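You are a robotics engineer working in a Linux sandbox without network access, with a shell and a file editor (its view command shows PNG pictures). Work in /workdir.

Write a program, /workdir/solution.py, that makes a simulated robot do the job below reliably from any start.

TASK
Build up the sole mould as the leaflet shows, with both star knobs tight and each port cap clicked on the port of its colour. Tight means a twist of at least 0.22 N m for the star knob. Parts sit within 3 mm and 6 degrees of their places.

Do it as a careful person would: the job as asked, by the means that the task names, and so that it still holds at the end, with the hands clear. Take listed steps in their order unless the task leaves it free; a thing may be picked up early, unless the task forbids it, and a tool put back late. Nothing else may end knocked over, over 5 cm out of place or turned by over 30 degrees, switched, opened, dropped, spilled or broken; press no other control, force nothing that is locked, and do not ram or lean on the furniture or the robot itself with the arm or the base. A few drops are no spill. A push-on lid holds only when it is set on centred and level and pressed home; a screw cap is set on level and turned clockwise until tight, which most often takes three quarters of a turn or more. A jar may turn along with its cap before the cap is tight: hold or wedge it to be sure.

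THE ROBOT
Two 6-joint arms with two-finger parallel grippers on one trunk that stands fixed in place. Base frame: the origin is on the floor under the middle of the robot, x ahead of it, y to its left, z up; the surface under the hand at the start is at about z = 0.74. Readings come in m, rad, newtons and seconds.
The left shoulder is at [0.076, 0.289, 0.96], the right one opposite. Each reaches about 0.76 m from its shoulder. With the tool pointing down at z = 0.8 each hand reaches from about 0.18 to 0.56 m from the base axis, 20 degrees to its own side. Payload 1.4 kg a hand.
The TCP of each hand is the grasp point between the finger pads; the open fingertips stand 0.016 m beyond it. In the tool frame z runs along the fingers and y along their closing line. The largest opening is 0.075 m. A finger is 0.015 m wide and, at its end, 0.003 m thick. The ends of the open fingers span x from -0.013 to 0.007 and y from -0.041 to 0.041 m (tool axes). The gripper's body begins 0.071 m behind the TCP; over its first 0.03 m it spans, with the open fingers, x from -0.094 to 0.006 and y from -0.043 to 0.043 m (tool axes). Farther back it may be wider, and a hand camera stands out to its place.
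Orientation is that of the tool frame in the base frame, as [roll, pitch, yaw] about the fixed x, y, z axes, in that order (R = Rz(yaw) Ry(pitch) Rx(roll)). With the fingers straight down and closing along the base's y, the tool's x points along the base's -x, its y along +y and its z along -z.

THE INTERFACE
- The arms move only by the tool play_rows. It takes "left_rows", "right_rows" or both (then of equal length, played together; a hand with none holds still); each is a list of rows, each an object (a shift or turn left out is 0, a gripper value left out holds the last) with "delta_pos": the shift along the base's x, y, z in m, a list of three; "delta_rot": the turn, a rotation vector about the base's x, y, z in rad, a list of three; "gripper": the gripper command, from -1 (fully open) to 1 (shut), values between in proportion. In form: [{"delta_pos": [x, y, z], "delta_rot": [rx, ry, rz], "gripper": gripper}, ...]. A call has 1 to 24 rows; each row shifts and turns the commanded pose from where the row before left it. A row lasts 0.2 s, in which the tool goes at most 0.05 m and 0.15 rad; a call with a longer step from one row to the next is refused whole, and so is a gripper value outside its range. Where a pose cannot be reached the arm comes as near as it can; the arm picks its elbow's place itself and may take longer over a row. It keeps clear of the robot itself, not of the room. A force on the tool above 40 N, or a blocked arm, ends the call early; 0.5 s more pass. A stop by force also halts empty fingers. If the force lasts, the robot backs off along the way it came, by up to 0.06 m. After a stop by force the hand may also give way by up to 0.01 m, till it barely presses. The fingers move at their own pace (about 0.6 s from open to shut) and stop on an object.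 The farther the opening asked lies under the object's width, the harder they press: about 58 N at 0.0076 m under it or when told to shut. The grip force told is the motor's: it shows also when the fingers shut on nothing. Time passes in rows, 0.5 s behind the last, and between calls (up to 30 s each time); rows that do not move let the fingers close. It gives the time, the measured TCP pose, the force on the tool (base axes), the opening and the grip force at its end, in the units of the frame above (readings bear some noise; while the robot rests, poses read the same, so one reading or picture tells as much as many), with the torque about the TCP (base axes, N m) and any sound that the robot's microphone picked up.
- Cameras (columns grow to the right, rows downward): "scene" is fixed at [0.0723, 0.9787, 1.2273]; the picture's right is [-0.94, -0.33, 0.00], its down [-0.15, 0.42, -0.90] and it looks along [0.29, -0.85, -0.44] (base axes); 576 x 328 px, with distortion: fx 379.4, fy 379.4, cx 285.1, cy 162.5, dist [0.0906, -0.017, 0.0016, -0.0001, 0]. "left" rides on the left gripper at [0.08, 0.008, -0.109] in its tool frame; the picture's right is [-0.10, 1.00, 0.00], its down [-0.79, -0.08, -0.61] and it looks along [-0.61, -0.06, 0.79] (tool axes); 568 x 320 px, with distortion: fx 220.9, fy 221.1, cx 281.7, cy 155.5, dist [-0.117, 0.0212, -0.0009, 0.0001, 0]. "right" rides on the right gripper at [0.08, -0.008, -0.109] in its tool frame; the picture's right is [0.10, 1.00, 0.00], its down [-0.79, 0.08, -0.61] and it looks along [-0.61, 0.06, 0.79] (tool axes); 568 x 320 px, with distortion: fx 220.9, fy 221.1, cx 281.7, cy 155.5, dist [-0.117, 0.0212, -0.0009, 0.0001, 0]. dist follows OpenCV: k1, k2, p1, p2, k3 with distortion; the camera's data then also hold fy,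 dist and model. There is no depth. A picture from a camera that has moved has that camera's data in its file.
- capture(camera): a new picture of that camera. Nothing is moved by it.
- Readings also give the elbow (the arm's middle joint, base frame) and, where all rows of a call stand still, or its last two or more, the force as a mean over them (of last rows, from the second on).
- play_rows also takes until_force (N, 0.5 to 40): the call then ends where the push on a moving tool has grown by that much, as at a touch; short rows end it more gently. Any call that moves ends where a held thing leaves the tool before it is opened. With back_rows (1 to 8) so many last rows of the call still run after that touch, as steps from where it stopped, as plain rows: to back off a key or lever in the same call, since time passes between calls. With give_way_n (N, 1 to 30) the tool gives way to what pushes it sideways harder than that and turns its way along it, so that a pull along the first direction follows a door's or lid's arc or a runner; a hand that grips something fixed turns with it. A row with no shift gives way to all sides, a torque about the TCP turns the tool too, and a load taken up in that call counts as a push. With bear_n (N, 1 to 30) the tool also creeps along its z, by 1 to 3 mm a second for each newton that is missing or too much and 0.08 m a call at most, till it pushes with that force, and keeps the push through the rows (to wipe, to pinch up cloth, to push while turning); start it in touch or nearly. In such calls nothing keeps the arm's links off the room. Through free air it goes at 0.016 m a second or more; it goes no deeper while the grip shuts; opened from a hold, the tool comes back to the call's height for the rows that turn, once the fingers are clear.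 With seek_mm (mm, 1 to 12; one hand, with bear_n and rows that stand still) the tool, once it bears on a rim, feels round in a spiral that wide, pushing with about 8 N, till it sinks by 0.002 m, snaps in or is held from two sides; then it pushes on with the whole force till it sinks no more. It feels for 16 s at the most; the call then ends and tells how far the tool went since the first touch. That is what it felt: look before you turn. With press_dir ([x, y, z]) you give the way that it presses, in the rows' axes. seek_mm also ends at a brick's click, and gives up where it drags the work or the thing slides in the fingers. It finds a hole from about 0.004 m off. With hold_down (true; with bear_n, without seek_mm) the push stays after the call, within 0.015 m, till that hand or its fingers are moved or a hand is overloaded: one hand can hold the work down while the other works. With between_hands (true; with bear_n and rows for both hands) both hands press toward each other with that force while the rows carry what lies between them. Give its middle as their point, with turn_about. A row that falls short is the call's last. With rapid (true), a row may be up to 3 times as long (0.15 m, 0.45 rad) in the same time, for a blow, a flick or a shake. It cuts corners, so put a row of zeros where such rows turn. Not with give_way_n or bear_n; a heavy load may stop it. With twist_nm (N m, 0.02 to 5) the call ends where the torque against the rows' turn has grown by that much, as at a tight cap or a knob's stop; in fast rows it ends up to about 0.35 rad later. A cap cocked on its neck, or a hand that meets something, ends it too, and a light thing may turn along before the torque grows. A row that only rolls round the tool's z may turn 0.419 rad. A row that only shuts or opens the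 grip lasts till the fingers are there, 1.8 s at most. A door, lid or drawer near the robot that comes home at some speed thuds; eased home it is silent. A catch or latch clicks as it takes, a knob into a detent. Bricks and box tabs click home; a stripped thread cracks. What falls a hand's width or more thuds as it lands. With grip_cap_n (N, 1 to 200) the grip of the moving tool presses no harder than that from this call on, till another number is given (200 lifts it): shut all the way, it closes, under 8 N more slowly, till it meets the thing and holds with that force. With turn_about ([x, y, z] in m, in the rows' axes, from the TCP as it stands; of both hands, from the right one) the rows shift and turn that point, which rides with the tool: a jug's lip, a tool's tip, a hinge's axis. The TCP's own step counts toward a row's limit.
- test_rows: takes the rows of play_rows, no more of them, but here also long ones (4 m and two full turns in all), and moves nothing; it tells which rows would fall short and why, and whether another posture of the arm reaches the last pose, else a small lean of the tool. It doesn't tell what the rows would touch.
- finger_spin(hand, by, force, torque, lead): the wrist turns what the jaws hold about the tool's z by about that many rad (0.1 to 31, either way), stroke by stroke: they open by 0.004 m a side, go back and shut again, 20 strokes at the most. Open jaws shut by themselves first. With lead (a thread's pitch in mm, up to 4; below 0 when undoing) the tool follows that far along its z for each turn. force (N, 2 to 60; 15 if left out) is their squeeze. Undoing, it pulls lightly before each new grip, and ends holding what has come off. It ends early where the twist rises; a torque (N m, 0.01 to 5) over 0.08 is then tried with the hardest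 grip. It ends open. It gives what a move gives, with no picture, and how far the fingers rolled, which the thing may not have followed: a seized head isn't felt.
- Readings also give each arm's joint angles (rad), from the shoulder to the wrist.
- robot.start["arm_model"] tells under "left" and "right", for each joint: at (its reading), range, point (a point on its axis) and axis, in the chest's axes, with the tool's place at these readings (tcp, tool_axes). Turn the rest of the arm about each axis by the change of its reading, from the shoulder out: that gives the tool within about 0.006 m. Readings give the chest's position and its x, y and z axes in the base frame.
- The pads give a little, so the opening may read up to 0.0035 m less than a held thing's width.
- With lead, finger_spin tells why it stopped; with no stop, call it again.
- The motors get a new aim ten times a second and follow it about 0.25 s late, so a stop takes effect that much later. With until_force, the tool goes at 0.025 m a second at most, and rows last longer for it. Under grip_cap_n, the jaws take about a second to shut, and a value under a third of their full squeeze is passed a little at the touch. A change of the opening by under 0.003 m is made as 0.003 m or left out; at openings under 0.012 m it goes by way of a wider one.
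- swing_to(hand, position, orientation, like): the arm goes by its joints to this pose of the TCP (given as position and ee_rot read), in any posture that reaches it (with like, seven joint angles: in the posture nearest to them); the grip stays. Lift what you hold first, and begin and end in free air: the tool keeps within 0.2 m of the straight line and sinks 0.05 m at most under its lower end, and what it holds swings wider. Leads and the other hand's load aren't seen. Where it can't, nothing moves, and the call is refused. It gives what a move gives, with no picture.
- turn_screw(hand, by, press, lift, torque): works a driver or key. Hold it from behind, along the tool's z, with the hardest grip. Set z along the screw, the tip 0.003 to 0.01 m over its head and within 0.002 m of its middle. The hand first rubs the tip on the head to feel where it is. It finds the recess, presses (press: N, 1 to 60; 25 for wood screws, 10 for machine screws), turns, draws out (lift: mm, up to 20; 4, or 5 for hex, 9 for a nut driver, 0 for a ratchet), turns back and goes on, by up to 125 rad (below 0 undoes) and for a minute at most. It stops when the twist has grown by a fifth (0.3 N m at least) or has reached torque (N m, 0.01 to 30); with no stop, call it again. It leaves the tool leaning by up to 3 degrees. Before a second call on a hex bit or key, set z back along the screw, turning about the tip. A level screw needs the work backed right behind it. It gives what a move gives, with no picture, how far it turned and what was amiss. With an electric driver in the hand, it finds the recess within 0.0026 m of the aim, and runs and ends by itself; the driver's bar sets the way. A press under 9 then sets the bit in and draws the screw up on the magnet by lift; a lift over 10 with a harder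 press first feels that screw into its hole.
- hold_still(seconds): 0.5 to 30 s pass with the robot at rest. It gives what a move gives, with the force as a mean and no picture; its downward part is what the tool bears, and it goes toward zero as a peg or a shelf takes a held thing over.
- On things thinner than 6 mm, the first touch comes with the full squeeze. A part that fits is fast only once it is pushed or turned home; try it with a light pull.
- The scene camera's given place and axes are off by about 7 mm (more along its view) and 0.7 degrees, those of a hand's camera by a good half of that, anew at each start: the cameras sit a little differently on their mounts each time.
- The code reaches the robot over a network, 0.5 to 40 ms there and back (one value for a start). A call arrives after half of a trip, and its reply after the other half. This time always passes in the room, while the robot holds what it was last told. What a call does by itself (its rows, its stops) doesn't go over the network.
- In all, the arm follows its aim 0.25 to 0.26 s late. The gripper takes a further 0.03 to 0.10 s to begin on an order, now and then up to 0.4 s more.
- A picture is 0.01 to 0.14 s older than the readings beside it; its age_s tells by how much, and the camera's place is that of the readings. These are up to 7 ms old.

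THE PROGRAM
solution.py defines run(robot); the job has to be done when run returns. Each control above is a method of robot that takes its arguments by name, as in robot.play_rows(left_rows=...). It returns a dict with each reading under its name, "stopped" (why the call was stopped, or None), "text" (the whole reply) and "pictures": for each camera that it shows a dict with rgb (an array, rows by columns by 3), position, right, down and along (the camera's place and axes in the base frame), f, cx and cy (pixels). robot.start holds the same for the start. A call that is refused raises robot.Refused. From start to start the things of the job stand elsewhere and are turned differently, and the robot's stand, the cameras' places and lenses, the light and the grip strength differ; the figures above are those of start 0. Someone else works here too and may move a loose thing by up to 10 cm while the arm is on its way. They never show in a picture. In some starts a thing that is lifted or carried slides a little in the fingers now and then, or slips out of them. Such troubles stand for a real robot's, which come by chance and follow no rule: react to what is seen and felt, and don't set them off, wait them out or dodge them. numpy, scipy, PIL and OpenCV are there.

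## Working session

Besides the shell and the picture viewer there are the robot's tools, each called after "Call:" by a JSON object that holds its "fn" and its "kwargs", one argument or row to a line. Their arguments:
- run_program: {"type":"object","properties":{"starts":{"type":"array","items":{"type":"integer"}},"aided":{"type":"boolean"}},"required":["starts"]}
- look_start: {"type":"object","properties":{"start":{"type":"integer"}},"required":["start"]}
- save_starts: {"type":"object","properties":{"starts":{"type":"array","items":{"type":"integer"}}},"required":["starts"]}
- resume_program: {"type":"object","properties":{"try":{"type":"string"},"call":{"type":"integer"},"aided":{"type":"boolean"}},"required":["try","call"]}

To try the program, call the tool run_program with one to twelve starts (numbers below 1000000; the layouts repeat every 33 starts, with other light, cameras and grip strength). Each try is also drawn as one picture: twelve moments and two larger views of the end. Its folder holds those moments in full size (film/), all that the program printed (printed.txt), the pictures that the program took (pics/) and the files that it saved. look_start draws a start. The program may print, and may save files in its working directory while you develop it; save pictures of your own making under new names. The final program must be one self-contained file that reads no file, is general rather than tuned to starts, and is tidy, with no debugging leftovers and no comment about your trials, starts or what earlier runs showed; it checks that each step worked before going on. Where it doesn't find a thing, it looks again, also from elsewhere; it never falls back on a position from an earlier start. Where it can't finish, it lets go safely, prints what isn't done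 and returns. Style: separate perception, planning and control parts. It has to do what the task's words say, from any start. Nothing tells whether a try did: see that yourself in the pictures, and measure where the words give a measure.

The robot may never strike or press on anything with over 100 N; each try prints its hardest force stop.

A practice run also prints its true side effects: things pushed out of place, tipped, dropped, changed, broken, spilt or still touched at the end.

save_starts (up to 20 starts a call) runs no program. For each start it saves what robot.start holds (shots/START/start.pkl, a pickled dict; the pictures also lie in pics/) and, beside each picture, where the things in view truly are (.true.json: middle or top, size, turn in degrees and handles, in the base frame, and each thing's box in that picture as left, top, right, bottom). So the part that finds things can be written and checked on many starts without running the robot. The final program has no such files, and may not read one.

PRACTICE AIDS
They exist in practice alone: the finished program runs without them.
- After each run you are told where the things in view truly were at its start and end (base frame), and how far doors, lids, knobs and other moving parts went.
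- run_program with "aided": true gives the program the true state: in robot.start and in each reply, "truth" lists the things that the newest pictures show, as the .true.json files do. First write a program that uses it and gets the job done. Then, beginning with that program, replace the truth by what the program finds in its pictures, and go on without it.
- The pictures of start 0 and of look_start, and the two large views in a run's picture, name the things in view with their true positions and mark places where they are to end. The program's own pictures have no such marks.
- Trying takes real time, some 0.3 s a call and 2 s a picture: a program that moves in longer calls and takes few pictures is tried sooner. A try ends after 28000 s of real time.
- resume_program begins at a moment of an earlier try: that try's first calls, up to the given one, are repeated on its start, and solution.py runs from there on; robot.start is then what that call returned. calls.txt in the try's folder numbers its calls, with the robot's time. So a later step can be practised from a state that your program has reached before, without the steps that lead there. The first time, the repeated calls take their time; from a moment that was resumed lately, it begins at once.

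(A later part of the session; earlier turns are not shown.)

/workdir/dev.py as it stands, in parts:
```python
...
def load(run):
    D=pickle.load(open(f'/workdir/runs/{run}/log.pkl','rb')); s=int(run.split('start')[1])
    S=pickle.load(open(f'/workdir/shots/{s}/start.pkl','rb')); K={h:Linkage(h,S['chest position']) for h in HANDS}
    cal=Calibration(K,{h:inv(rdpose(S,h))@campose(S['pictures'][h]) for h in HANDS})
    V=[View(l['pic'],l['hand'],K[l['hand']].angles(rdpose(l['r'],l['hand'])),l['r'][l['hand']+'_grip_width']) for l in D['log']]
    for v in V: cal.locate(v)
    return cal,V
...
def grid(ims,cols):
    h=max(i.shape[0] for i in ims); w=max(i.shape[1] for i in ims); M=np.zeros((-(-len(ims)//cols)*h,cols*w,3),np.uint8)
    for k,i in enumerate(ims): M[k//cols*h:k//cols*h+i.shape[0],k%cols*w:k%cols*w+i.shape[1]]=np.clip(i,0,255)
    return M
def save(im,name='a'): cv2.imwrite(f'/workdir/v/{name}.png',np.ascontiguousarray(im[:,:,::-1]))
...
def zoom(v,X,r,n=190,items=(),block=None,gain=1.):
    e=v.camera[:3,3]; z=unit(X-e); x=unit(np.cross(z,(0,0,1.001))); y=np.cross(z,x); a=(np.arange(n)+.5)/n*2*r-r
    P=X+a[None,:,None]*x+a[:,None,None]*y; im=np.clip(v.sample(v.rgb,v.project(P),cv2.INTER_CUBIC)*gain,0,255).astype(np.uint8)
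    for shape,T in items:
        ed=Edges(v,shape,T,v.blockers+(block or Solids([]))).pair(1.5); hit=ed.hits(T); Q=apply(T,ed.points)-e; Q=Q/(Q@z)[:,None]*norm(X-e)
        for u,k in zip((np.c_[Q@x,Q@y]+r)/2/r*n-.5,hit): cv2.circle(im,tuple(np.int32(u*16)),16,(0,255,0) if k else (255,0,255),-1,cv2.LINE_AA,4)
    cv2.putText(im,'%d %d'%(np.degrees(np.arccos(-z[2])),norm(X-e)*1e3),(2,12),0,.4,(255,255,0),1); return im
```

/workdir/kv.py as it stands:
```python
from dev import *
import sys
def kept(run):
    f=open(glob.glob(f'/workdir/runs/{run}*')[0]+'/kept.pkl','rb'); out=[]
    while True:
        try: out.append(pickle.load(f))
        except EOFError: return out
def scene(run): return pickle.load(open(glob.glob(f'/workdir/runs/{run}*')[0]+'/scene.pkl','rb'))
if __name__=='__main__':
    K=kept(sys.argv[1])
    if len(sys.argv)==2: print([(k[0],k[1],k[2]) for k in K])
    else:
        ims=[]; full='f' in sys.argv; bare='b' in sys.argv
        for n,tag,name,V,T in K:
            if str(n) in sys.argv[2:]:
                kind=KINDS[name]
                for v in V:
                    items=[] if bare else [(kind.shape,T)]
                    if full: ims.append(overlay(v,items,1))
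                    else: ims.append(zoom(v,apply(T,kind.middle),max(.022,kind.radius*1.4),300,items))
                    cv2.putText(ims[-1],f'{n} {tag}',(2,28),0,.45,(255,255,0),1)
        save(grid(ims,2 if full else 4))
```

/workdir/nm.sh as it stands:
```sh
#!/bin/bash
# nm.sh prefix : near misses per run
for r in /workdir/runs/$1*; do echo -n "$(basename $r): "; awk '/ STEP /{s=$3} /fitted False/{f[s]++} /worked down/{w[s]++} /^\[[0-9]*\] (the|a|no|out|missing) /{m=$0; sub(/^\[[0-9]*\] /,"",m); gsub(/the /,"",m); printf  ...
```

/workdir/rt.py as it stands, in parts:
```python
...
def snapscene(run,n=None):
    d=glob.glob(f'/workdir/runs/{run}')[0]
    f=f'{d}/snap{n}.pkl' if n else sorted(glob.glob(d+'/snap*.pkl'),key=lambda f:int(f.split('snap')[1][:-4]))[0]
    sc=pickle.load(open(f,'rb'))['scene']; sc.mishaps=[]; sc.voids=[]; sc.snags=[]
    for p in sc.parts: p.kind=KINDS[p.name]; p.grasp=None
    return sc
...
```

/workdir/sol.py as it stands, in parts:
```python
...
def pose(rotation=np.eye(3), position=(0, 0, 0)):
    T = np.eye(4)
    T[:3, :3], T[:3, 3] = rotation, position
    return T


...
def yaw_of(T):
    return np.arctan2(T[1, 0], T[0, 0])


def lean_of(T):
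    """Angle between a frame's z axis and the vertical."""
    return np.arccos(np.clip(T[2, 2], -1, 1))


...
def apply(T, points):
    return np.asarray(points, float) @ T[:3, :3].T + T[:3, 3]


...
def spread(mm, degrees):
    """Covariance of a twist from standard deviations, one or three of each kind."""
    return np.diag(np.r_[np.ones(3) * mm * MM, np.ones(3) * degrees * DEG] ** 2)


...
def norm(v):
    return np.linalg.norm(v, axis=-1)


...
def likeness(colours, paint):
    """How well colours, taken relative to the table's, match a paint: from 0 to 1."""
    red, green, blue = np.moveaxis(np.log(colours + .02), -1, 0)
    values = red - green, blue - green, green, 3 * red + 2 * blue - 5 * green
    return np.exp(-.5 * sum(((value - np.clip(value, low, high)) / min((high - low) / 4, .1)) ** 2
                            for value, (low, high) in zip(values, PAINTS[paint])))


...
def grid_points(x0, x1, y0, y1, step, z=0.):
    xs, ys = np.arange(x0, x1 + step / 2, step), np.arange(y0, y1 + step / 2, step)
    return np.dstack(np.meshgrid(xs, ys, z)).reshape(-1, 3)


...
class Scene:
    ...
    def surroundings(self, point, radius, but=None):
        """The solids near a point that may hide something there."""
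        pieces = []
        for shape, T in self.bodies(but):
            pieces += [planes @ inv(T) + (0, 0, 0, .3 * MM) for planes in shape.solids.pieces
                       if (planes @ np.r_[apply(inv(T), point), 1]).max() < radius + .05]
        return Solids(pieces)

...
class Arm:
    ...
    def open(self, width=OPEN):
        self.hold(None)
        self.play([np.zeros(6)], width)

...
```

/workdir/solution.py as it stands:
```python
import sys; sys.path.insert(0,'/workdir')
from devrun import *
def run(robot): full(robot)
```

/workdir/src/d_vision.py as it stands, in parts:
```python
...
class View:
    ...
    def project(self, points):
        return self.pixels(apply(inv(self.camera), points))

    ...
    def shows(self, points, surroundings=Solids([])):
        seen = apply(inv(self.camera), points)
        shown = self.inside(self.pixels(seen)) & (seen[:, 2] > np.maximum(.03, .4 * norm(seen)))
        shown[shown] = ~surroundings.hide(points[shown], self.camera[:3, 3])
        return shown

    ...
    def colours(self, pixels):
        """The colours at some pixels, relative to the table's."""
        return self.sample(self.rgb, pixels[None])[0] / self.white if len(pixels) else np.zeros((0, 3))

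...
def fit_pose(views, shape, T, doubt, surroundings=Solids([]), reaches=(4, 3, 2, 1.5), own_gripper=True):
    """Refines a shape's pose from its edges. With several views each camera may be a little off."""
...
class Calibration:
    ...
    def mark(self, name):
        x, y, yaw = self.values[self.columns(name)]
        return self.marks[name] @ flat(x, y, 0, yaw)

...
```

```bash
cd /workdir; cp final.py solution.py; ./nm.sh 057; awk '/STEP 16 /,0' runs/057_start105/log.txt | cut -c1-190 | head -120
```

```text
057_start101: 16:red cap is no longer there.; | [] real 2818 cpu 130 MB 217
057_start102: f2=2 f7=3 f16=3 | [] real 2869 cpu 126 MB 216
057_start103: 9:part has slipped out.; | [] real 2661 cpu 114 MB 215
057_start104: f2=2 f13=6 f16=3 | [] real 3312 cpu 148 MB 216
057_start105: 11:gone red; 16:no way to take red cap to it; 16:red cap is no longer there.; f7=2 | ['red cap', 'blue cap'] real 3363 cpu 195 MB 223
057_start106: 2:toe does not go in.; f0=5 f2=17 f6=5 f7=2 f11=5 | [] real 3501 cpu 137 MB 213
057_start107: | [] real 3019 cpu 138 MB 213
057_start108: f5=3 f7=3 | [] real 3139 cpu 130 MB 197
057_start109: 17:tight; f7=5 f11=2 | [] real 3201 cpu 142 MB 226
057_start110: f4=5 | [] real 2875 cpu 128 MB 198
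057_start111: :missing sprue; 1:waist is no longer there.; 6:fingers missed pin.; | [] real 2968 cpu 141 MB 199
057_start112: 5:gone blue; f6=2 | [] real 2951 cpu 133 MB 217
[1533] STEP 16 red cap t 1911.0
[1533]   inspect red cap ['0.00'] paint 0.00 ends 0.0 lean 90 [0. 0. 0.]
[1547]   inspect red cap ['0.00'] paint 0.00 ends 0.0 lean 89 [0. 0. 0.]
[1562]   inspect red cap ['0.00'] paint 0.00 ends 0.0 lean 90 [0. 0. 0.]
[1657]   inspect red cap ['0.00'] paint 0.00 ends 0.0 lean 90 [0. 0. 0.]
[1665]   inspect red cap ['0.30'] paint 0.66 ends 0.4 lean 99 [-6.5  6.1  9.3]
[1761]   inspect red cap ['0.00'] paint 0.00 ends 0.0 lean 90 [0. 0. 0.]
[1770]   inspect red cap ['0.43'] paint 0.73 ends 0.0 lean 79 [-3.6  3.8  7.1]
[1775]   inspect red cap ['0.65'] paint 0.85 ends 0.7 lean 58 [-0.4 -0.5  1.2]
[1775] no way to take the red cap to its seat.
[1781]   on seat 2 0.15 paint 0.18 ends 1.6 height 0.3
[1789]   on seat 4 0.15 paint 0.26 ends 1.5 height -0.2
[1796]   inspect red cap ['0.36', '0.16'] paint 0.45 ends 1.0 lean 135 [-2.8 12.  -7.2]
[1801]   inspect red cap ['0.60', '0.15'] paint 0.53 ends 2.0 lean 144 [-5.  17.6 -1.1]
[1801] red cap left tight False cost 15.2 tilt 33 touch [ 0.  0. 11.]
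[1805]   before 0.16 paint 0.00 [ 0.   1.2  0.1 -0.   0.  -0.1]
[1805]   before 0.25 paint 0.00 [-0.8  0.7  1.9  0.   0.  -0.1]
[1805] the red cap is no longer there.
[1813]   inspect red cap ['0.73', '0.21'] paint 0.93 ends 0.0 lean 90 [  4.7 -16.8 -29. ]
[1817]   inspect red cap ['0.33', '0.18'] paint 0.78 ends 1.5 lean 69 [  2.9 -14.6 -20.4]
[1840]   inspect red cap ['0.37'] paint 0.00 ends 0.0 lean 90 [11.2  4.8 34.8]
[1847]   inspect red cap [] None
[1870]   inspect red cap ['0.21'] paint 0.00 ends 0.0 lean 90 [11.4  0.9  0. ]
[1877]   inspect red cap ['0.46'] paint 0.00 ends 0.0 lean 90 [10.6 -2.8  0.2]
[1975]   inspect red cap ['0.00'] paint 0.00 ends 0.0 lean 90 [0. 0. 0.]
[1983]   inspect red cap ['0.40'] paint 0.52 ends 0.0 lean 92 [-2.4 17.5 30.4]
[1987]   inspect red cap ['0.34'] paint 0.38 ends 0.0 lean 92 [-2.2 17.2 30.3]
[2080]   inspect red cap ['0.00'] paint 0.00 ends 0.0 lean 90 [0. 0. 0.]
[2089]   inspect red cap ['0.42'] paint 0.78 ends 0.4 lean 127 [ 6.4 -2.6 -5.3]
[2094]   inspect red cap ['0.23'] paint 0.22 ends 0.7 lean 90 [ 3.5 12.  17.1]
[2094] Traceback (most recent call last):
  File "/workdir/devrun.py", line 69, in full
    try: stage()
         ~~~~~^^
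  File "/workdir/sol.py", line 2734, in build
    self.install(*done[name][-1])
    ~~~~~~~~~~~~^^^^^^^^^^^^^^^^^
  File "/workdir/devrun.py", line 50, in install
    Job.install(s,part,step); s.truly(step.kind)
    ~~~~~~~~~~~^^^^^^^^^^^^^
  File "/workdir/sol.py", line 2653, in install
    self.locate(part, step)
    ~~~~~~~~~~~^^^^^^^^^^^^
  File "/workdir/sol.py", line 2362, in locate
    raise Lost(f'the {part.name} is not to be seen')
sol.Lost: the red cap is not to be seen

[2096] END ['red cap', 'blue cap'] real 3363 cpu 195 MB 223
```

View /workdir/runs/057_start105/film.png

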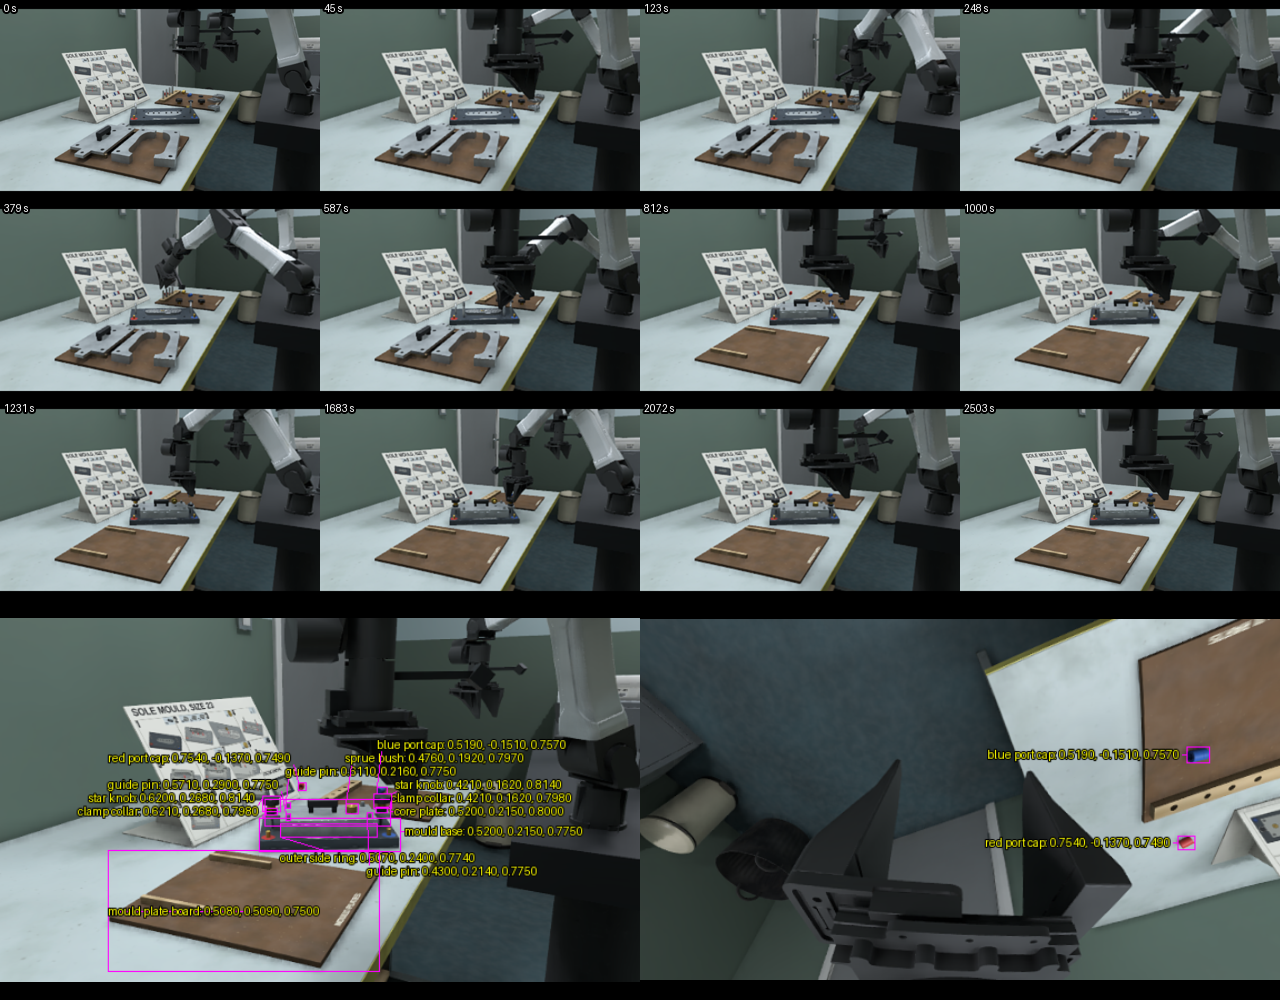

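```bash
cd /workdir && python - <<'E'
from rt import *
sc=snapscene('057_start105')
for p in sc.parts: print(p.name,None if p.spot is None else (p.spot*1e3).round(0),None if p.pose is None else round(lean_of(p.pose)/DEG), None if p.pose is None else p.pose[:3,2].round(2))
print(sc.calibration.mark('parts board')[:3,3], yaw_of(sc.calibration.mark('parts board'))/DEG, sc.leaflet[:3,3], yaw_of(sc.leaflet)/DEG)
E
awk '/STEP 3 /,/STEP 8 /' runs/057_start105/log.txt | grep -v -E "lower|in hand|over seat" | cut -c1-170; awk '/STEP 11 /,/STEP 12 /' runs/057_start105/log.txt | grep -v -E "lower|in hand|over seat" | cut -c1-170
```

```text
heel [348.  13. 754.] 0 [-0.  0.  1.]
waist [ 379. -106.  754.] 0 [-0. -0.  1.]
toe [ 370. -196.  753.] 0 [ 0. -0.  1.]
vent [468.  43. 746.] 0 [ 0. -0.  1.]
pin [610. -79. 778.] 0 [-0.  0.  1.]
pin [ 612. -120.  777.] 0 [-0.  0.  1.]
pin [611. -37. 777.] 1 [-0.  0.  1.]
pin [611.   5. 777.] 0 [-0.  0.  1.]
outer ring [381. 487. 760.] 0 [0. 0. 1.]
inner ring [475. 512. 760.] 1 [0. 0. 1.]
plate [582. 519. 772.] 0 [0. 0. 1.]
sprue [ 572. -188.  760.] 90 [-1. -0.  0.]
collar [482. -44. 752.] 0 [ 0. -0.  1.]
collar [ 463. -166.  752.] 0 [-0. -0.  1.]
knob [525.   9. 760.] 0 [ 0. -0.  1.]
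knob [422. -24. 760.] 0 [0. 0. 1.]
red cap [ 658. -149.  753.] 90 [0.2 1.  0. ]
blue cap [ 522. -147.  757.] 90 [-0.2 -1.  -0. ]
[ 0.5 -0.1  0.7] 0.32075243259627495 [0.7 0.2 0.7] -2.0
[267] STEP 3 vent t 307.6
[275]   inspect vent ['0.87', '0.86'] paint 0.99 ends 2.0 lean 0 [0.1 0.2 0.1]
[275] vent left tight False cost 3.7 tilt 0 touch [-2.  0. 13.]
[278]   before 0.92 paint 0.93 [-0.8 -0.6  0.   0.   0.  -0. ]
[281]   at grasp [ 0.4  0.1  0.3 -0.2 -0.1 -0. ]
[282]   width 0.0125 0.013800000000000002
[298]   fitted False 9.5
[309]   fitted True 6.1
[318]   on seat 2 0.95 paint 0.95 ends 2.0 height 0.8
[318] snap
[318] STEP 4 pin t 359.0
[326]   inspect pin ['0.58', '0.81', '0.81'] paint 0.98 ends 0.0 lean 0 [-0.4 -0.5 -0.1]
[326] pin left tight False cost 5.6 tilt 45 touch [0. 0. 3.]
[331]   before 1.00 paint 0.95 [ 0.4  1.9 -0.2 -0.1  0.  -0. ]
[335]   at grasp [-0.4 -0.3  0.9  0.  -0.   0.1]
[336]   width 0.0088 0.01
[354]   fitted True -0.1
[363]   on seat 2 0.68 paint 0.97 ends 0.0 height -0.4
[363] snap
[363] STEP 5 pin t 414.0
[371]   inspect pin ['0.60', '0.81', '0.79'] paint 0.98 ends 0.0 lean 1 [-0.3  1.3  0.5]
[371] pin left tight False cost 6.9 tilt 45 touch [0. 0. 8.]
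[376]   before 1.00 paint 0.95 [ 0.   1.1 -0.2  0.1 -0.1  0. ]
[379]   at grasp [-0.1 -0.2  0.5 -0.  -0.3  0.3]
[380]   width 0.0088 0.01
[399]   fitted True -0.7
[408]   on seat 2 0.73 paint 0.98 ends 0.0 height 0.2
[408] snap
[408] STEP 6 pin t 465.7
[415]   inspect pin ['0.53', '0.92', '0.93'] paint 0.98 ends 0.0 lean 0 [ 1.6  1.3 -0.8]
[415] pin right tight False cost 5.8 tilt 45 touch [0. 0. 3.]
[418]   before 0.89 paint 0.95 [ 0.1 -2.2  0.1 -0.   0.  -0. ]
[423]   at grasp [-0.2  1.1  1.9  0.1  0.1  0.1]
[424]   width 0.0088 0.01
[441]   fitted True -0.5
[452]   on seat 2 0.84 paint 0.97 ends 0.0 height 0.2
[452] snap
[452] STEP 7 pin t 516.8
[461]   inspect pin ['0.50', '0.76', '0.81'] paint 0.98 ends 0.0 lean 0 [0.2 0.4 0.4]
[461] pin right tight False cost 4.0 tilt 38 touch [0. 0. 3.]
[464]   before 0.91 paint 0.95 [ 0.  -2.8 -0.2  0.  -0.   0. ]
[469]   at grasp [ 0.6  0.9  3.6 -0.  -0.   0.2]
[470]   width 0.0088 0.01
[488]   fitted False 14.7
[501]   fitted False 14.5
[515]   fitted True -0.1
[526]   on seat 2 0.87 paint 0.98 ends 0.0 height 0.0
[526] snap
[526] STEP 3 vent t 599.1
[531]   on seat 2 0.93 paint 0.00 ends 1.9 height 0.1
[531] snap
[531] STEP 8 outer ring t 603.8
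[676] STEP 11 sprue t 808.3
[684]   inspect sprue ['0.80', '0.80'] paint 0.99 ends 0.0 lean 90 [ 0.3  0.1 -0.1]
[684]   gone red cap
[684] take stock
[788]   inspect sprue ['0.76', '0.80'] paint 0.99 ends 0.0 lean 91 [ 0.8  1.2 -0. ]
[788] sprue right tight False cost 7.3 tilt 46 touch [ 0.  0. 11.]
[791]   before 0.65 paint 0.94 [-1.4 -0.1 -0.3  0.  -0.  -0. ]
[795]   at grasp [ 0.7 -0.1 -0.4 -0.1 -0.   0. ]
[796]   width 0.0224 0.024
[822]   inspect sprue ['0.95', '0.94'] paint 0.99 ends 0.0 lean 0 [-1.1  1.5 -0.6]
[822] sprue left tight False cost 0.5 tilt 0 touch [ 0.  0. 11.]
[826]   before 0.73 paint 0.98 [ 0.4 -0.1 -0.1 -0.  -0.   0. ]
[829]   at grasp [ 0.5 -0.4 -0.9 -0.2 -0.1  0.1]
[830]   width 0.0226 0.024
[846]   fitted True -0.8
[855]   on seat 2 0.91 paint 0.98 ends 0.0 height -0.3
[855] snap
[855] STEP 12 collar t 994.3
[1387] STEP 11 sprue t 1734.4
[1393]   on seat 2 0.06 paint 0.00 ends 0.0 height -0.1
[1400]   on seat 4 0.08 paint 0.00 ends 0.0 height 0.1
[1406]   inspect sprue ['0.12'] paint 0.00 ends 0.0 lean 0 [-0.3 -0.5  0.1]
[1427]   inspect sprue ['0.86', '0.87'] paint 0.99 ends 0.0 lean 90 [-0.  -0.1 -0. ]
[1427] sprue left tight False cost 10.3 tilt 0 touch [0. 0. 8.]
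[1430]   before 0.79 paint 0.98 [ 0.3  0.8 -0.1 -0.1 -0.1  0.2]
[1435]   at grasp [ 0.1 -0.5  0.7  0.   0.1 -0.1]
[1436]   width 0.0205 0.022
[1461]   inspect sprue ['0.80', '0.31'] paint 0.99 ends 0.0 lean 90 [-3.8  7.9 -0.1]
[1461] sprue left tight False cost 7.0 tilt 37 touch [0. 0. 8.]
[1466]   before 0.74 paint 0.98 [-0.9 -0.2 -0.1  0.  -0.   0.6]
[1469]   at grasp [ 0.1  0.3 -1.3 -0.1  0.   0.1]
[1470]   width 0.0227 0.024
[1495]   inspect sprue ['0.94', '0.81'] paint 0.99 ends 0.0 lean 0 [-2.  -1.1  0.1]
[1495] sprue left tight False cost 0.5 tilt 0 touch [ 0.  0. 11.]
[1498]   before 0.65 paint 0.98 [-0.2  0.1 -0.1 -0.   0.  -0. ]
[1503]   at grasp [ 0.5 -0.2  1.1 -0.2 -0.  -0.1]
[1504]   width 0.0225 0.024
[1524]   fitted True -0.1
[1533]   on seat 2 0.96 paint 0.98 ends 0.0 height -0.4
[1533] snap
[1533] STEP 16 red cap t 1911.0
[1533]   inspect red cap ['0.00'] paint 0.00 ends 0.0 lean 90 [0. 0. 0.]
[1547]   inspect red cap ['0.00'] paint 0.00 ends 0.0 lean 89 [0. 0. 0.]
[1562]   inspect red cap ['0.00'] paint 0.00 ends 0.0 lean 90 [0. 0. 0.]
[1657]   inspect red cap ['0.00'] paint 0.00 ends 0.0 lean 90 [0. 0. 0.]
[1665]   inspect red cap ['0.30'] paint 0.66 ends 0.4 lean 99 [-6.5  6.1  9.3]
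[1761]   inspect red cap ['0.00'] paint 0.00 ends 0.0 lean 90 [0. 0. 0.]
[1770]   inspect red cap ['0.43'] paint 0.73 ends 0.0 lean 79 [-3.6  3.8  7.1]
[1775]   inspect red cap ['0.65'] paint 0.85 ends 0.7 lean 58 [-0.4 -0.5  1.2]
[1775] no way to take the red cap to its seat.
[1781]   on seat 2 0.15 paint 0.18 ends 1.6 height 0.3
[1789]   on seat 4 0.15 paint 0.26 ends 1.5 height -0.2
[1796]   inspect red cap ['0.36', '0.16'] paint 0.45 ends 1.0 lean 135 [-2.8 12.  -7.2]
[1801]   inspect red cap ['0.60', '0.15'] paint 0.53 ends 2.0 lean 144 [-5.  17.6 -1.1]
[1801] red cap left tight False cost 15.2 tilt 33 touch [ 0.  0. 11.]
[1805]   before 0.16 paint 0.00 [ 0.   1.2  0.1 -0.   0.  -0.1]
[1805]   before 0.25 paint 0.00 [-0.8  0.7  1.9  0.   0.  -0.1]
[1805] the red cap is no longer there.
[1813]   inspect red cap ['0.73', '0.21'] paint 0.93 ends 0.0 lean 90 [  4.7 -16.8 -29. ]
[1817]   inspect red cap ['0.33', '0.18'] paint 0.78 ends 1.5 lean 69 [  2.9 -14.6 -20.4]
[1840]   inspect red cap ['0.37'] paint 0.00 ends 0.0 lean 90 [11.2  4.8 34.8]
[1847]   inspect red cap [] None
[1870]   inspect red cap ['0.21'] paint 0.00 ends 0.0 lean 90 [11.4  0.9  0. ]
[1877]   inspect red cap ['0.46'] paint 0.00 ends 0.0 lean 90 [10.6 -2.8  0.2]
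[1975]   inspect red cap ['0.00'] paint 0.00 ends 0.0 lean 90 [0. 0. 0.]
[1983]   inspect red cap ['0.40'] paint 0.52 ends 0.0 lean 92 [-2.4 17.5 30.4]
[1987]   inspect red cap ['0.34'] paint 0.38 ends 0.0 lean 92 [-2.2 17.2 30.3]
[2080]   inspect red cap ['0.00'] paint 0.00 ends 0.0 lean 90 [0. 0. 0.]
[2089]   inspect red cap ['0.42'] paint 0.78 ends 0.4 lean 127 [ 6.4 -2.6 -5.3]
[2094]   inspect red cap ['0.23'] paint 0.22 ends 0.7 lean 90 [ 3.5 12.  17.1]
[2094] Traceback (most recent call last):
  File "/workdir/devrun.py", line 69, in full
    try: stage()
         ~~~~~^^
  File "/workdir/sol.py", line 2734, in build
    self.install(*done[name][-1])
    ~~~~~~~~~~~~^^^^^^^^^^^^^^^^^
  File "/workdir/devrun.py", line 50, in install
    Job.install(s,part,step); s.truly(step.kind)
    ~~~~~~~~~~~^^^^^^^^^^^^^
  File "/workdir/sol.py", line 2653, in install
    self.locate(part, step)
    ~~~~~~~~~~~^^^^^^^^^^^^
  File "/workdir/sol.py", line 2362, in locate
    raise Lost(f'the {part.name} is not to be seen')
sol.Lost: the red cap is not to be seen

[2096] END ['red cap', 'blue cap'] real 3363 cpu 195 MB 223
```

```bash
cd /workdir && cat kv.py | head -40; awk '/STEP 12 /,/STEP 11 /' runs/057_start105/log.txt | grep -v -E "lower|in hand|over seat" | cut -c1-150; grep -n -i -E "heard" runs/057_start105/texts.txt | sed 's/q\[.*| //' | cut -c1-260 | head -20
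```

```text
from dev import *
import sys
def kept(run):
    f=open(glob.glob(f'/workdir/runs/{run}*')[0]+'/kept.pkl','rb'); out=[]
    while True:
        try: out.append(pickle.load(f))
        except EOFError: return out
def scene(run): return pickle.load(open(glob.glob(f'/workdir/runs/{run}*')[0]+'/scene.pkl','rb'))
if __name__=='__main__':
    K=kept(sys.argv[1])
    if len(sys.argv)==2: print([(k[0],k[1],k[2]) for k in K])
    else:
        ims=[]; full='f' in sys.argv; bare='b' in sys.argv
        for n,tag,name,V,T in K:
            if str(n) in sys.argv[2:]:
                kind=KINDS[name]
                for v in V:
                    items=[] if bare else [(kind.shape,T)]
                    if full: ims.append(overlay(v,items,1))
                    else: ims.append(zoom(v,apply(T,kind.middle),max(.022,kind.radius*1.4),300,items))
                    cv2.putText(ims[-1],f'{n} {tag}',(2,28),0,.45,(255,255,0),1)
        save(grid(ims,2 if full else 4))
[855] STEP 12 collar t 994.3
[864]   inspect collar ['0.97', '0.96'] paint 0.74 ends 0.0 lean 0 [-0.5  1.5  0.1]
[864] collar left tight False cost 4.2 tilt 30 touch [ 3.  0. 13.]
[869]   before 0.89 paint 0.61 [-0.6 -0.2 -0.   0.  -0.   0. ]
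[872]   at grasp [ 0.2  0.1 -0.3 -0.3 -0.2  0. ]
[873]   width 0.022 0.024
[896]   fitted True -0.6
[907]   on seat 2 0.88 paint 0.61 ends 0.0 height 0.3
[907] snap
[907] STEP 13 collar t 1056.6
[915]   inspect collar ['0.92', '0.95'] paint 0.74 ends 0.0 lean 0 [0.4 0.7 0.4]
[915] collar right tight False cost 4.3 tilt 0 touch [ 0.  0. 13.]
[918]   before 0.85 paint 0.90 [-0.1  0.5  0.  -0.   0.   0. ]
[921]   at grasp [-0.2 -0.6 -0.8 -0.2  0.2 -0.1]
[922]   width 0.0212 0.024
[947]   inspect collar ['0.96', '0.97'] paint 0.70 ends 0.0 lean 0 [-0.  -0.1  0.2]
[947] collar left tight False cost 0.7 tilt 0 touch [ 0.  0. 13.]
[952]   before 0.83 paint 0.84 [-0.2 -0.3 -0.1 -0.   0.  -0. ]
[957]   at grasp [ 1.3 -1.2  2.  -0.3 -0.3 -0.1]
[958]   width 0.0212 0.024
[980]   fitted True -0.0
[991]   on seat 2 0.82 paint 0.96 ends 0.0 height 0.5
[991] snap
[991] STEP 14 knob t 1157.2
[1000]   inspect knob ['0.69', '0.69'] paint 0.97 ends 0.0 lean 0 [-0.9  0.6  0.1]
[1000] knob left tight False cost 3.9 tilt 37 touch [0. 0. 3.]
[1004]   before 0.74 paint 0.85 [-0.3  0.2 -0.1  0.   0.1 -0.2]
[1009]   at grasp [ 0.4 -0.6  0.7 -0.2 -0.2 -0.1]
[1010]   width 0.0322 0.035
[1028]     pull 1.303001636869805 3.068800312756023 [-4.0, -0.9, -4.7]
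[1029]   fitted True 6.2
[1032] snap
[1032] STEP 15 knob t 1206.8
[1041]   inspect knob ['0.87', '0.86'] paint 0.99 ends 0.0 lean 0 [-0.5 -0.   0. ]
[1041] knob left tight False cost 0.1 tilt 0 touch [0. 0. 3.]
[1044]   before 0.75 paint 0.97 [ 0.1 -0.2 -0.  -0.  -0.  -0.2]
[1049]   at grasp [ 0.9 -0.5  2.3 -0.  -0.2 -0. ]
[1050]   width 0.0328 0.035
[1073]     pull 0.8005654508483895 4.795527021453361 [-6.2, 2.5, -6.8]
[1074]   fitted True 6.3
[1088]   stroke 101 False 0.0319 0.08
[1097]   stroke 99 False 0.0329 0.09
[1106]   stroke 99 False 0.0329 0.05
[1115]   stroke 100 False 0.032 0.05
[1122]   stroke 100 False 0.0328 0.01
[1129]   stroke 99 False 0.0329 0.09
[1137]   stroke 99 False 0.0322 0.06
[1146]   stroke 100 False 0.0326 -0.02
[1154]   stroke 100 False 0.033 0.06
[1162]   stroke 99 False 0.0322 0.09
[1169]   stroke 100 False 0.0325 0.08
[1178]   stroke 100 False 0.033 0.05
[1187]   stroke 100 False 0.0322 0.05
[1194]   stroke 100 False 0.0326 0.07
[1201]   stroke 99 False 0.033 0.08
[1210]   stroke 100 False 0.0325 0.06
[1219]   stroke 100 False 0.0325 0.01
[1228]   stroke 99 False 0.033 0.08
[1235]   stroke 100 False 0.0325 0.07
[1242]   stroke 100 False 0.0322 0.07
[1250]   stroke 94 False 0.033 0.06
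[1253] knob False 0.8
[1260]   stroke 186 False 0.033 0.01
[1268]   stroke 185 False 0.0328 0.08
[1276]   stroke 185 False 0.0322 0.1
[1285]   stroke 185 False 0.0319 0.04
[1294]   stroke 185 False 0.0325 0.05
[1300]   stroke 185 False 0.0328 0.07
[1308]   stroke 185 False 0.033 0.05
[1317]   stroke 185 False 0.0329 0.05
[1326]   stroke 185 False 0.0326 0.08
[1334]   stroke 185 False 0.0321 0.08
[1341]   stroke 185 False 0.0322 0.05
[1350]   stroke 78 True 0.0326 -0.08
[1353] knob True 0.7
[1361]   stroke 24 True 0.033 -0.11
[1364] knob True 0.7
[1371]   stroke 4 True 0.0326 -0.1
[1374] knob True 0.7
[1384]   stroke 3 True 0.0329 -0.13
[1387] knob True 0.7
[1387] snap
[1387] STEP 11 sprue t 1734.4
```

```bash
cd /workdir && python - <<'E'
from rt import *
run='057_start105'
K=kept(run); ims=[]
for n,tag,name,V,T in K:
    if 320<n<530:
        for v in V:
            p=np.array([[.658,-.149,.749],[.751,-.133,.749]])
            sh=v.shows(p,v.blockers)
            px=v.project(p)
            l=[likeness(v.colours(v.project(q+grid_points(-.012,.012,-.012,.012,.003))),'red').max() if s else -1 for q,s in zip(p,sh)]
            print(n,tag,name,v.hand,np.round(l,1))
E
```

```text
326 inspect pin left [-1 -1]
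326 inspect pin right [-1 -1]
331 before pin left [1. 0.]
339 hand pin left [1. 0.]
342 hand pin left [ 1. -1.]
345 hand pin left [ 1. -1.]
363 seated pin left [1. 0.]
363 seated pin left [-1 -1]
371 inspect pin right [-1.  0.]
371 inspect pin right [-1 -1]
376 before pin left [1. 0.]
384 hand pin left [ 1. -1.]
388 hand pin left [1. 0.]
391 hand pin left [1. 0.]
408 seated pin left [1. 0.]
408 seated pin left [-1 -1]
415 inspect pin right [-1 -1]
415 inspect pin right [1. 0.]
418 before pin right [1. 0.]
427 hand pin right [1. 0.]
431 hand pin right [-1 -1]
434 hand pin right [-1 -1]
452 seated pin right [-1 -1]
452 seated pin left [-1 -1]
461 inspect pin right [1. 0.]
461 inspect pin right [1. 0.]
464 before pin right [1. 0.]
473 hand pin right [0. 1.]
478 hand pin right [-1 -1]
481 hand pin right [-1 -1]
492 hand pin right [-1 -1]
506 hand pin right [-1 -1]
526 seated pin right [-1 -1]
526 seated pin left [-1 -1]
```

```bash
cd /workdir && python kv.py 057_start105 464 473 f b && sed -n '/^46[2-9] \|^47[0-3] /p' runs/057_start105/texts.txt | cut -c1-330
```

```text
462 play_rows [('right_rows', 9)] None F[-0.4, -0.7, 1.0] M[0.0, 0.01, 0.01] w0.0282 q[0.319, 0.895, 0.0, 1.244, 0.314, 1.585, 0.017] | 
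463 play_rows [('right_rows', 1)] None F[-0.2, -0.5, 0.5] M[-0.01, 0.0, 0.04] w0.0282 q[0.318, 0.894, 0.0, 1.244, 0.314, 1.585, 0.017] | 
465 play_rows [('right_rows', 2)] None F[-6.1, -1.1, 0.9] M[-0.04, 0.05, -0.02] w0.0282 q[0.311, 0.937, 0.0, 1.288, 0.236, 1.595, 0.023] | 
466 play_rows [('right_rows', 2)] None F[-2.4, -0.4, 1.2] M[0.03, -0.03, 0.01] w0.0282 q[0.312, 0.96, 0.0, 1.288, 0.218, 1.597, 0.023] | 
467 play_rows [('right_rows', 1)] None F[-8.0, -1.6, 1.0] M[0.01, -0.07, 0.05] w0.0282 q[0.314, 0.965, 0.0, 1.285, 0.216, 1.597, 0.023] | 
468 play_rows [('right_rows', 1)] None F[0.2, 0.6, 0.3] M[0.03, 0.01, -0.02] w0.0282 q[0.311, 0.969, 0.0, 1.299, 0.188, 1.595, 0.024] | 
469 play_rows [('right_rows', 1)] None F[-0.3, 0.3, 0.3] M[0.02, -0.07, -0.01] w0.0282 q[0.311, 0.965, 0.0, 1.306, 0.188, 1.595, 0.024] | 
470 play_rows [('right_rows', 1), ('grip_cap_n', 60)] None F[-1.8, 0.7, -0.9] M[0.03, -0.03, -0.01] w0.0088 q[0.311, 0.967, 0.0, 1.299, 0.201, 1.595, 0.024] | 
471 play_rows [('right_rows', 5)] None F[-0.5, 0.0, -1.3] M[0.03, -0.02, -0.01] w0.0088 q[0.311, 0.908, 0.0, 1.257, 0.314, 1.595, 0.024] | 
472 play_rows [('right_rows', 1)] None F[-0.2, -0.1, -0.6] M[0.04, -0.02, -0.04] w0.0088 q[0.311, 0.908, 0.0, 1.257, 0.312, 1.595, 0.024] | 
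```

View /workdir/v/a.png

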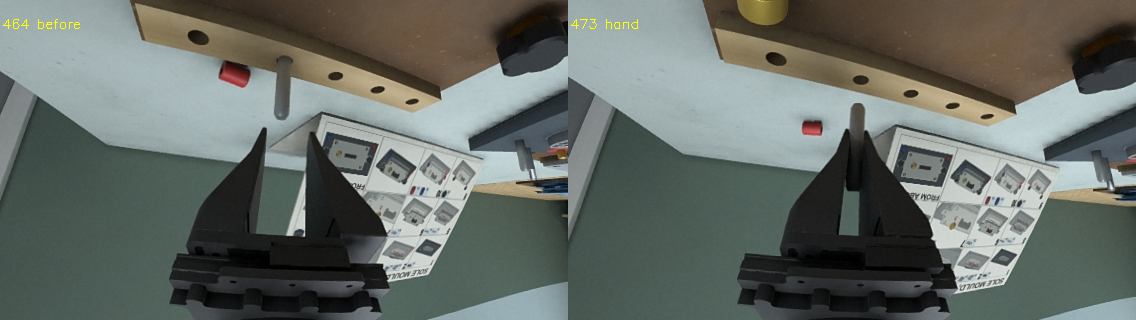

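```bash
cd /workdir && python - <<'E'
from rt import *
run='057_start105'
sc=snapscene(run); B=sc.calibration.mark('parts board'); cap=[p for p in sc.parts if p.name=='red cap'][0]
np.set_printoptions(precision=3)
print(B[:3,3], apply(inv(B),cap.spot)*1e3, cap.pose[:3,2])
K=kept(run); V=[v for n,tag,name,VV,T in K if n in (415,418,427,461,464) for v in VV]
kind=cap.kind
f=fit_pose(V,kind.shape,cap.pose,spread(4,10),sc.surroundings(cap.spot,.02,cap),(5,4,3,2,1.5))
print(f.hits,f.edges,apply(inv(B),apply(f.pose,kind.middle))*1e3,f.pose[:3,2])
save(grid([zoom(v,cap.spot,.03,300,[]) for v in V]+[zoom(v,cap.spot,.03,300,[(kind.shape,f.pose)]) for v in V],7))
E
for s in $(seq 0 32); do python - <<E
import json,glob
for f in glob.glob('/workdir/shots/$s/pics/*.true.json'):
    t=json.load(open(f)); t=t['things'] if isinstance(t,dict) else t
    for x in t:
        if 'cap' in x['name'] or 'vent' in x['name'] or 'sprue' in x['name']:
            if abs(x['tilt'])>20 and abs(x['tilt'])<160 and x['centre'][0]>.6: print($s,x['name'],x['centre'],x['tilt'],x['yaw'])
E
done | sort -u
```

```text
[ 0.497 -0.095  0.748] [161.034 -54.172   5.209] [0.248 0.969 0.   ]
151 205 [165.021 -54.568   2.401] [0.232 0.973 0.018]
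15 sprue bush [0.622, -0.251, 0.752] 90 89.0
17 sprue bush [0.673, -0.241, 0.752] 90 89.0
```

View /workdir/v/a.png

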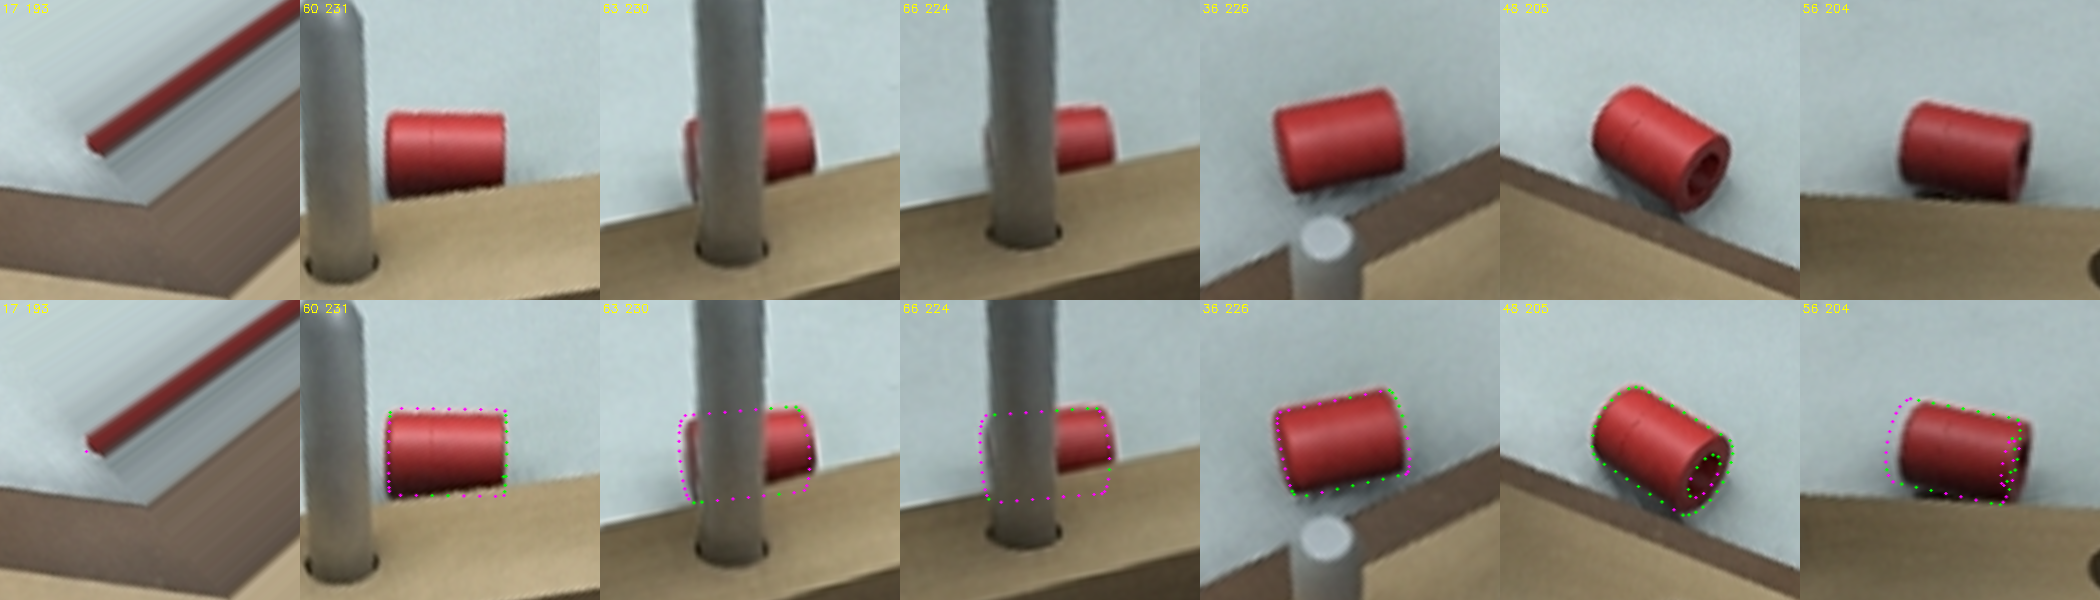

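```bash
cd /workdir && python - <<'E'
from rt import *
run='057_start105'
sc=snapscene(run,907); p=apply(sc.base,np.array([50,0,44])*MM)
K=kept(run); ims=[]
for n,tag,name,V,T in K:
    if 850<n<1430:
        for v in V:
            if v.shows(p[None],v.blockers)[0] and norm(v.camera[:3,3]-p)<.3:
                ims.append(zoom(v,p,.035,150,[])); cv2.putText(ims[-1],f'{n} {tag}',(2,28),0,.45,(255,255,0),1)
        if n==1427: print(apply(inv(sc.base),apply(T,KINDS['sprue'].middle))*1e3)
save(grid(ims,10))
E
ls runs/057_start105/pics | wc -l; ls runs/057_start105/pics | tail -3
```

```text
[48.6 28.9 43.8]
786
984_right.png
998_right.json
998_right.png
```

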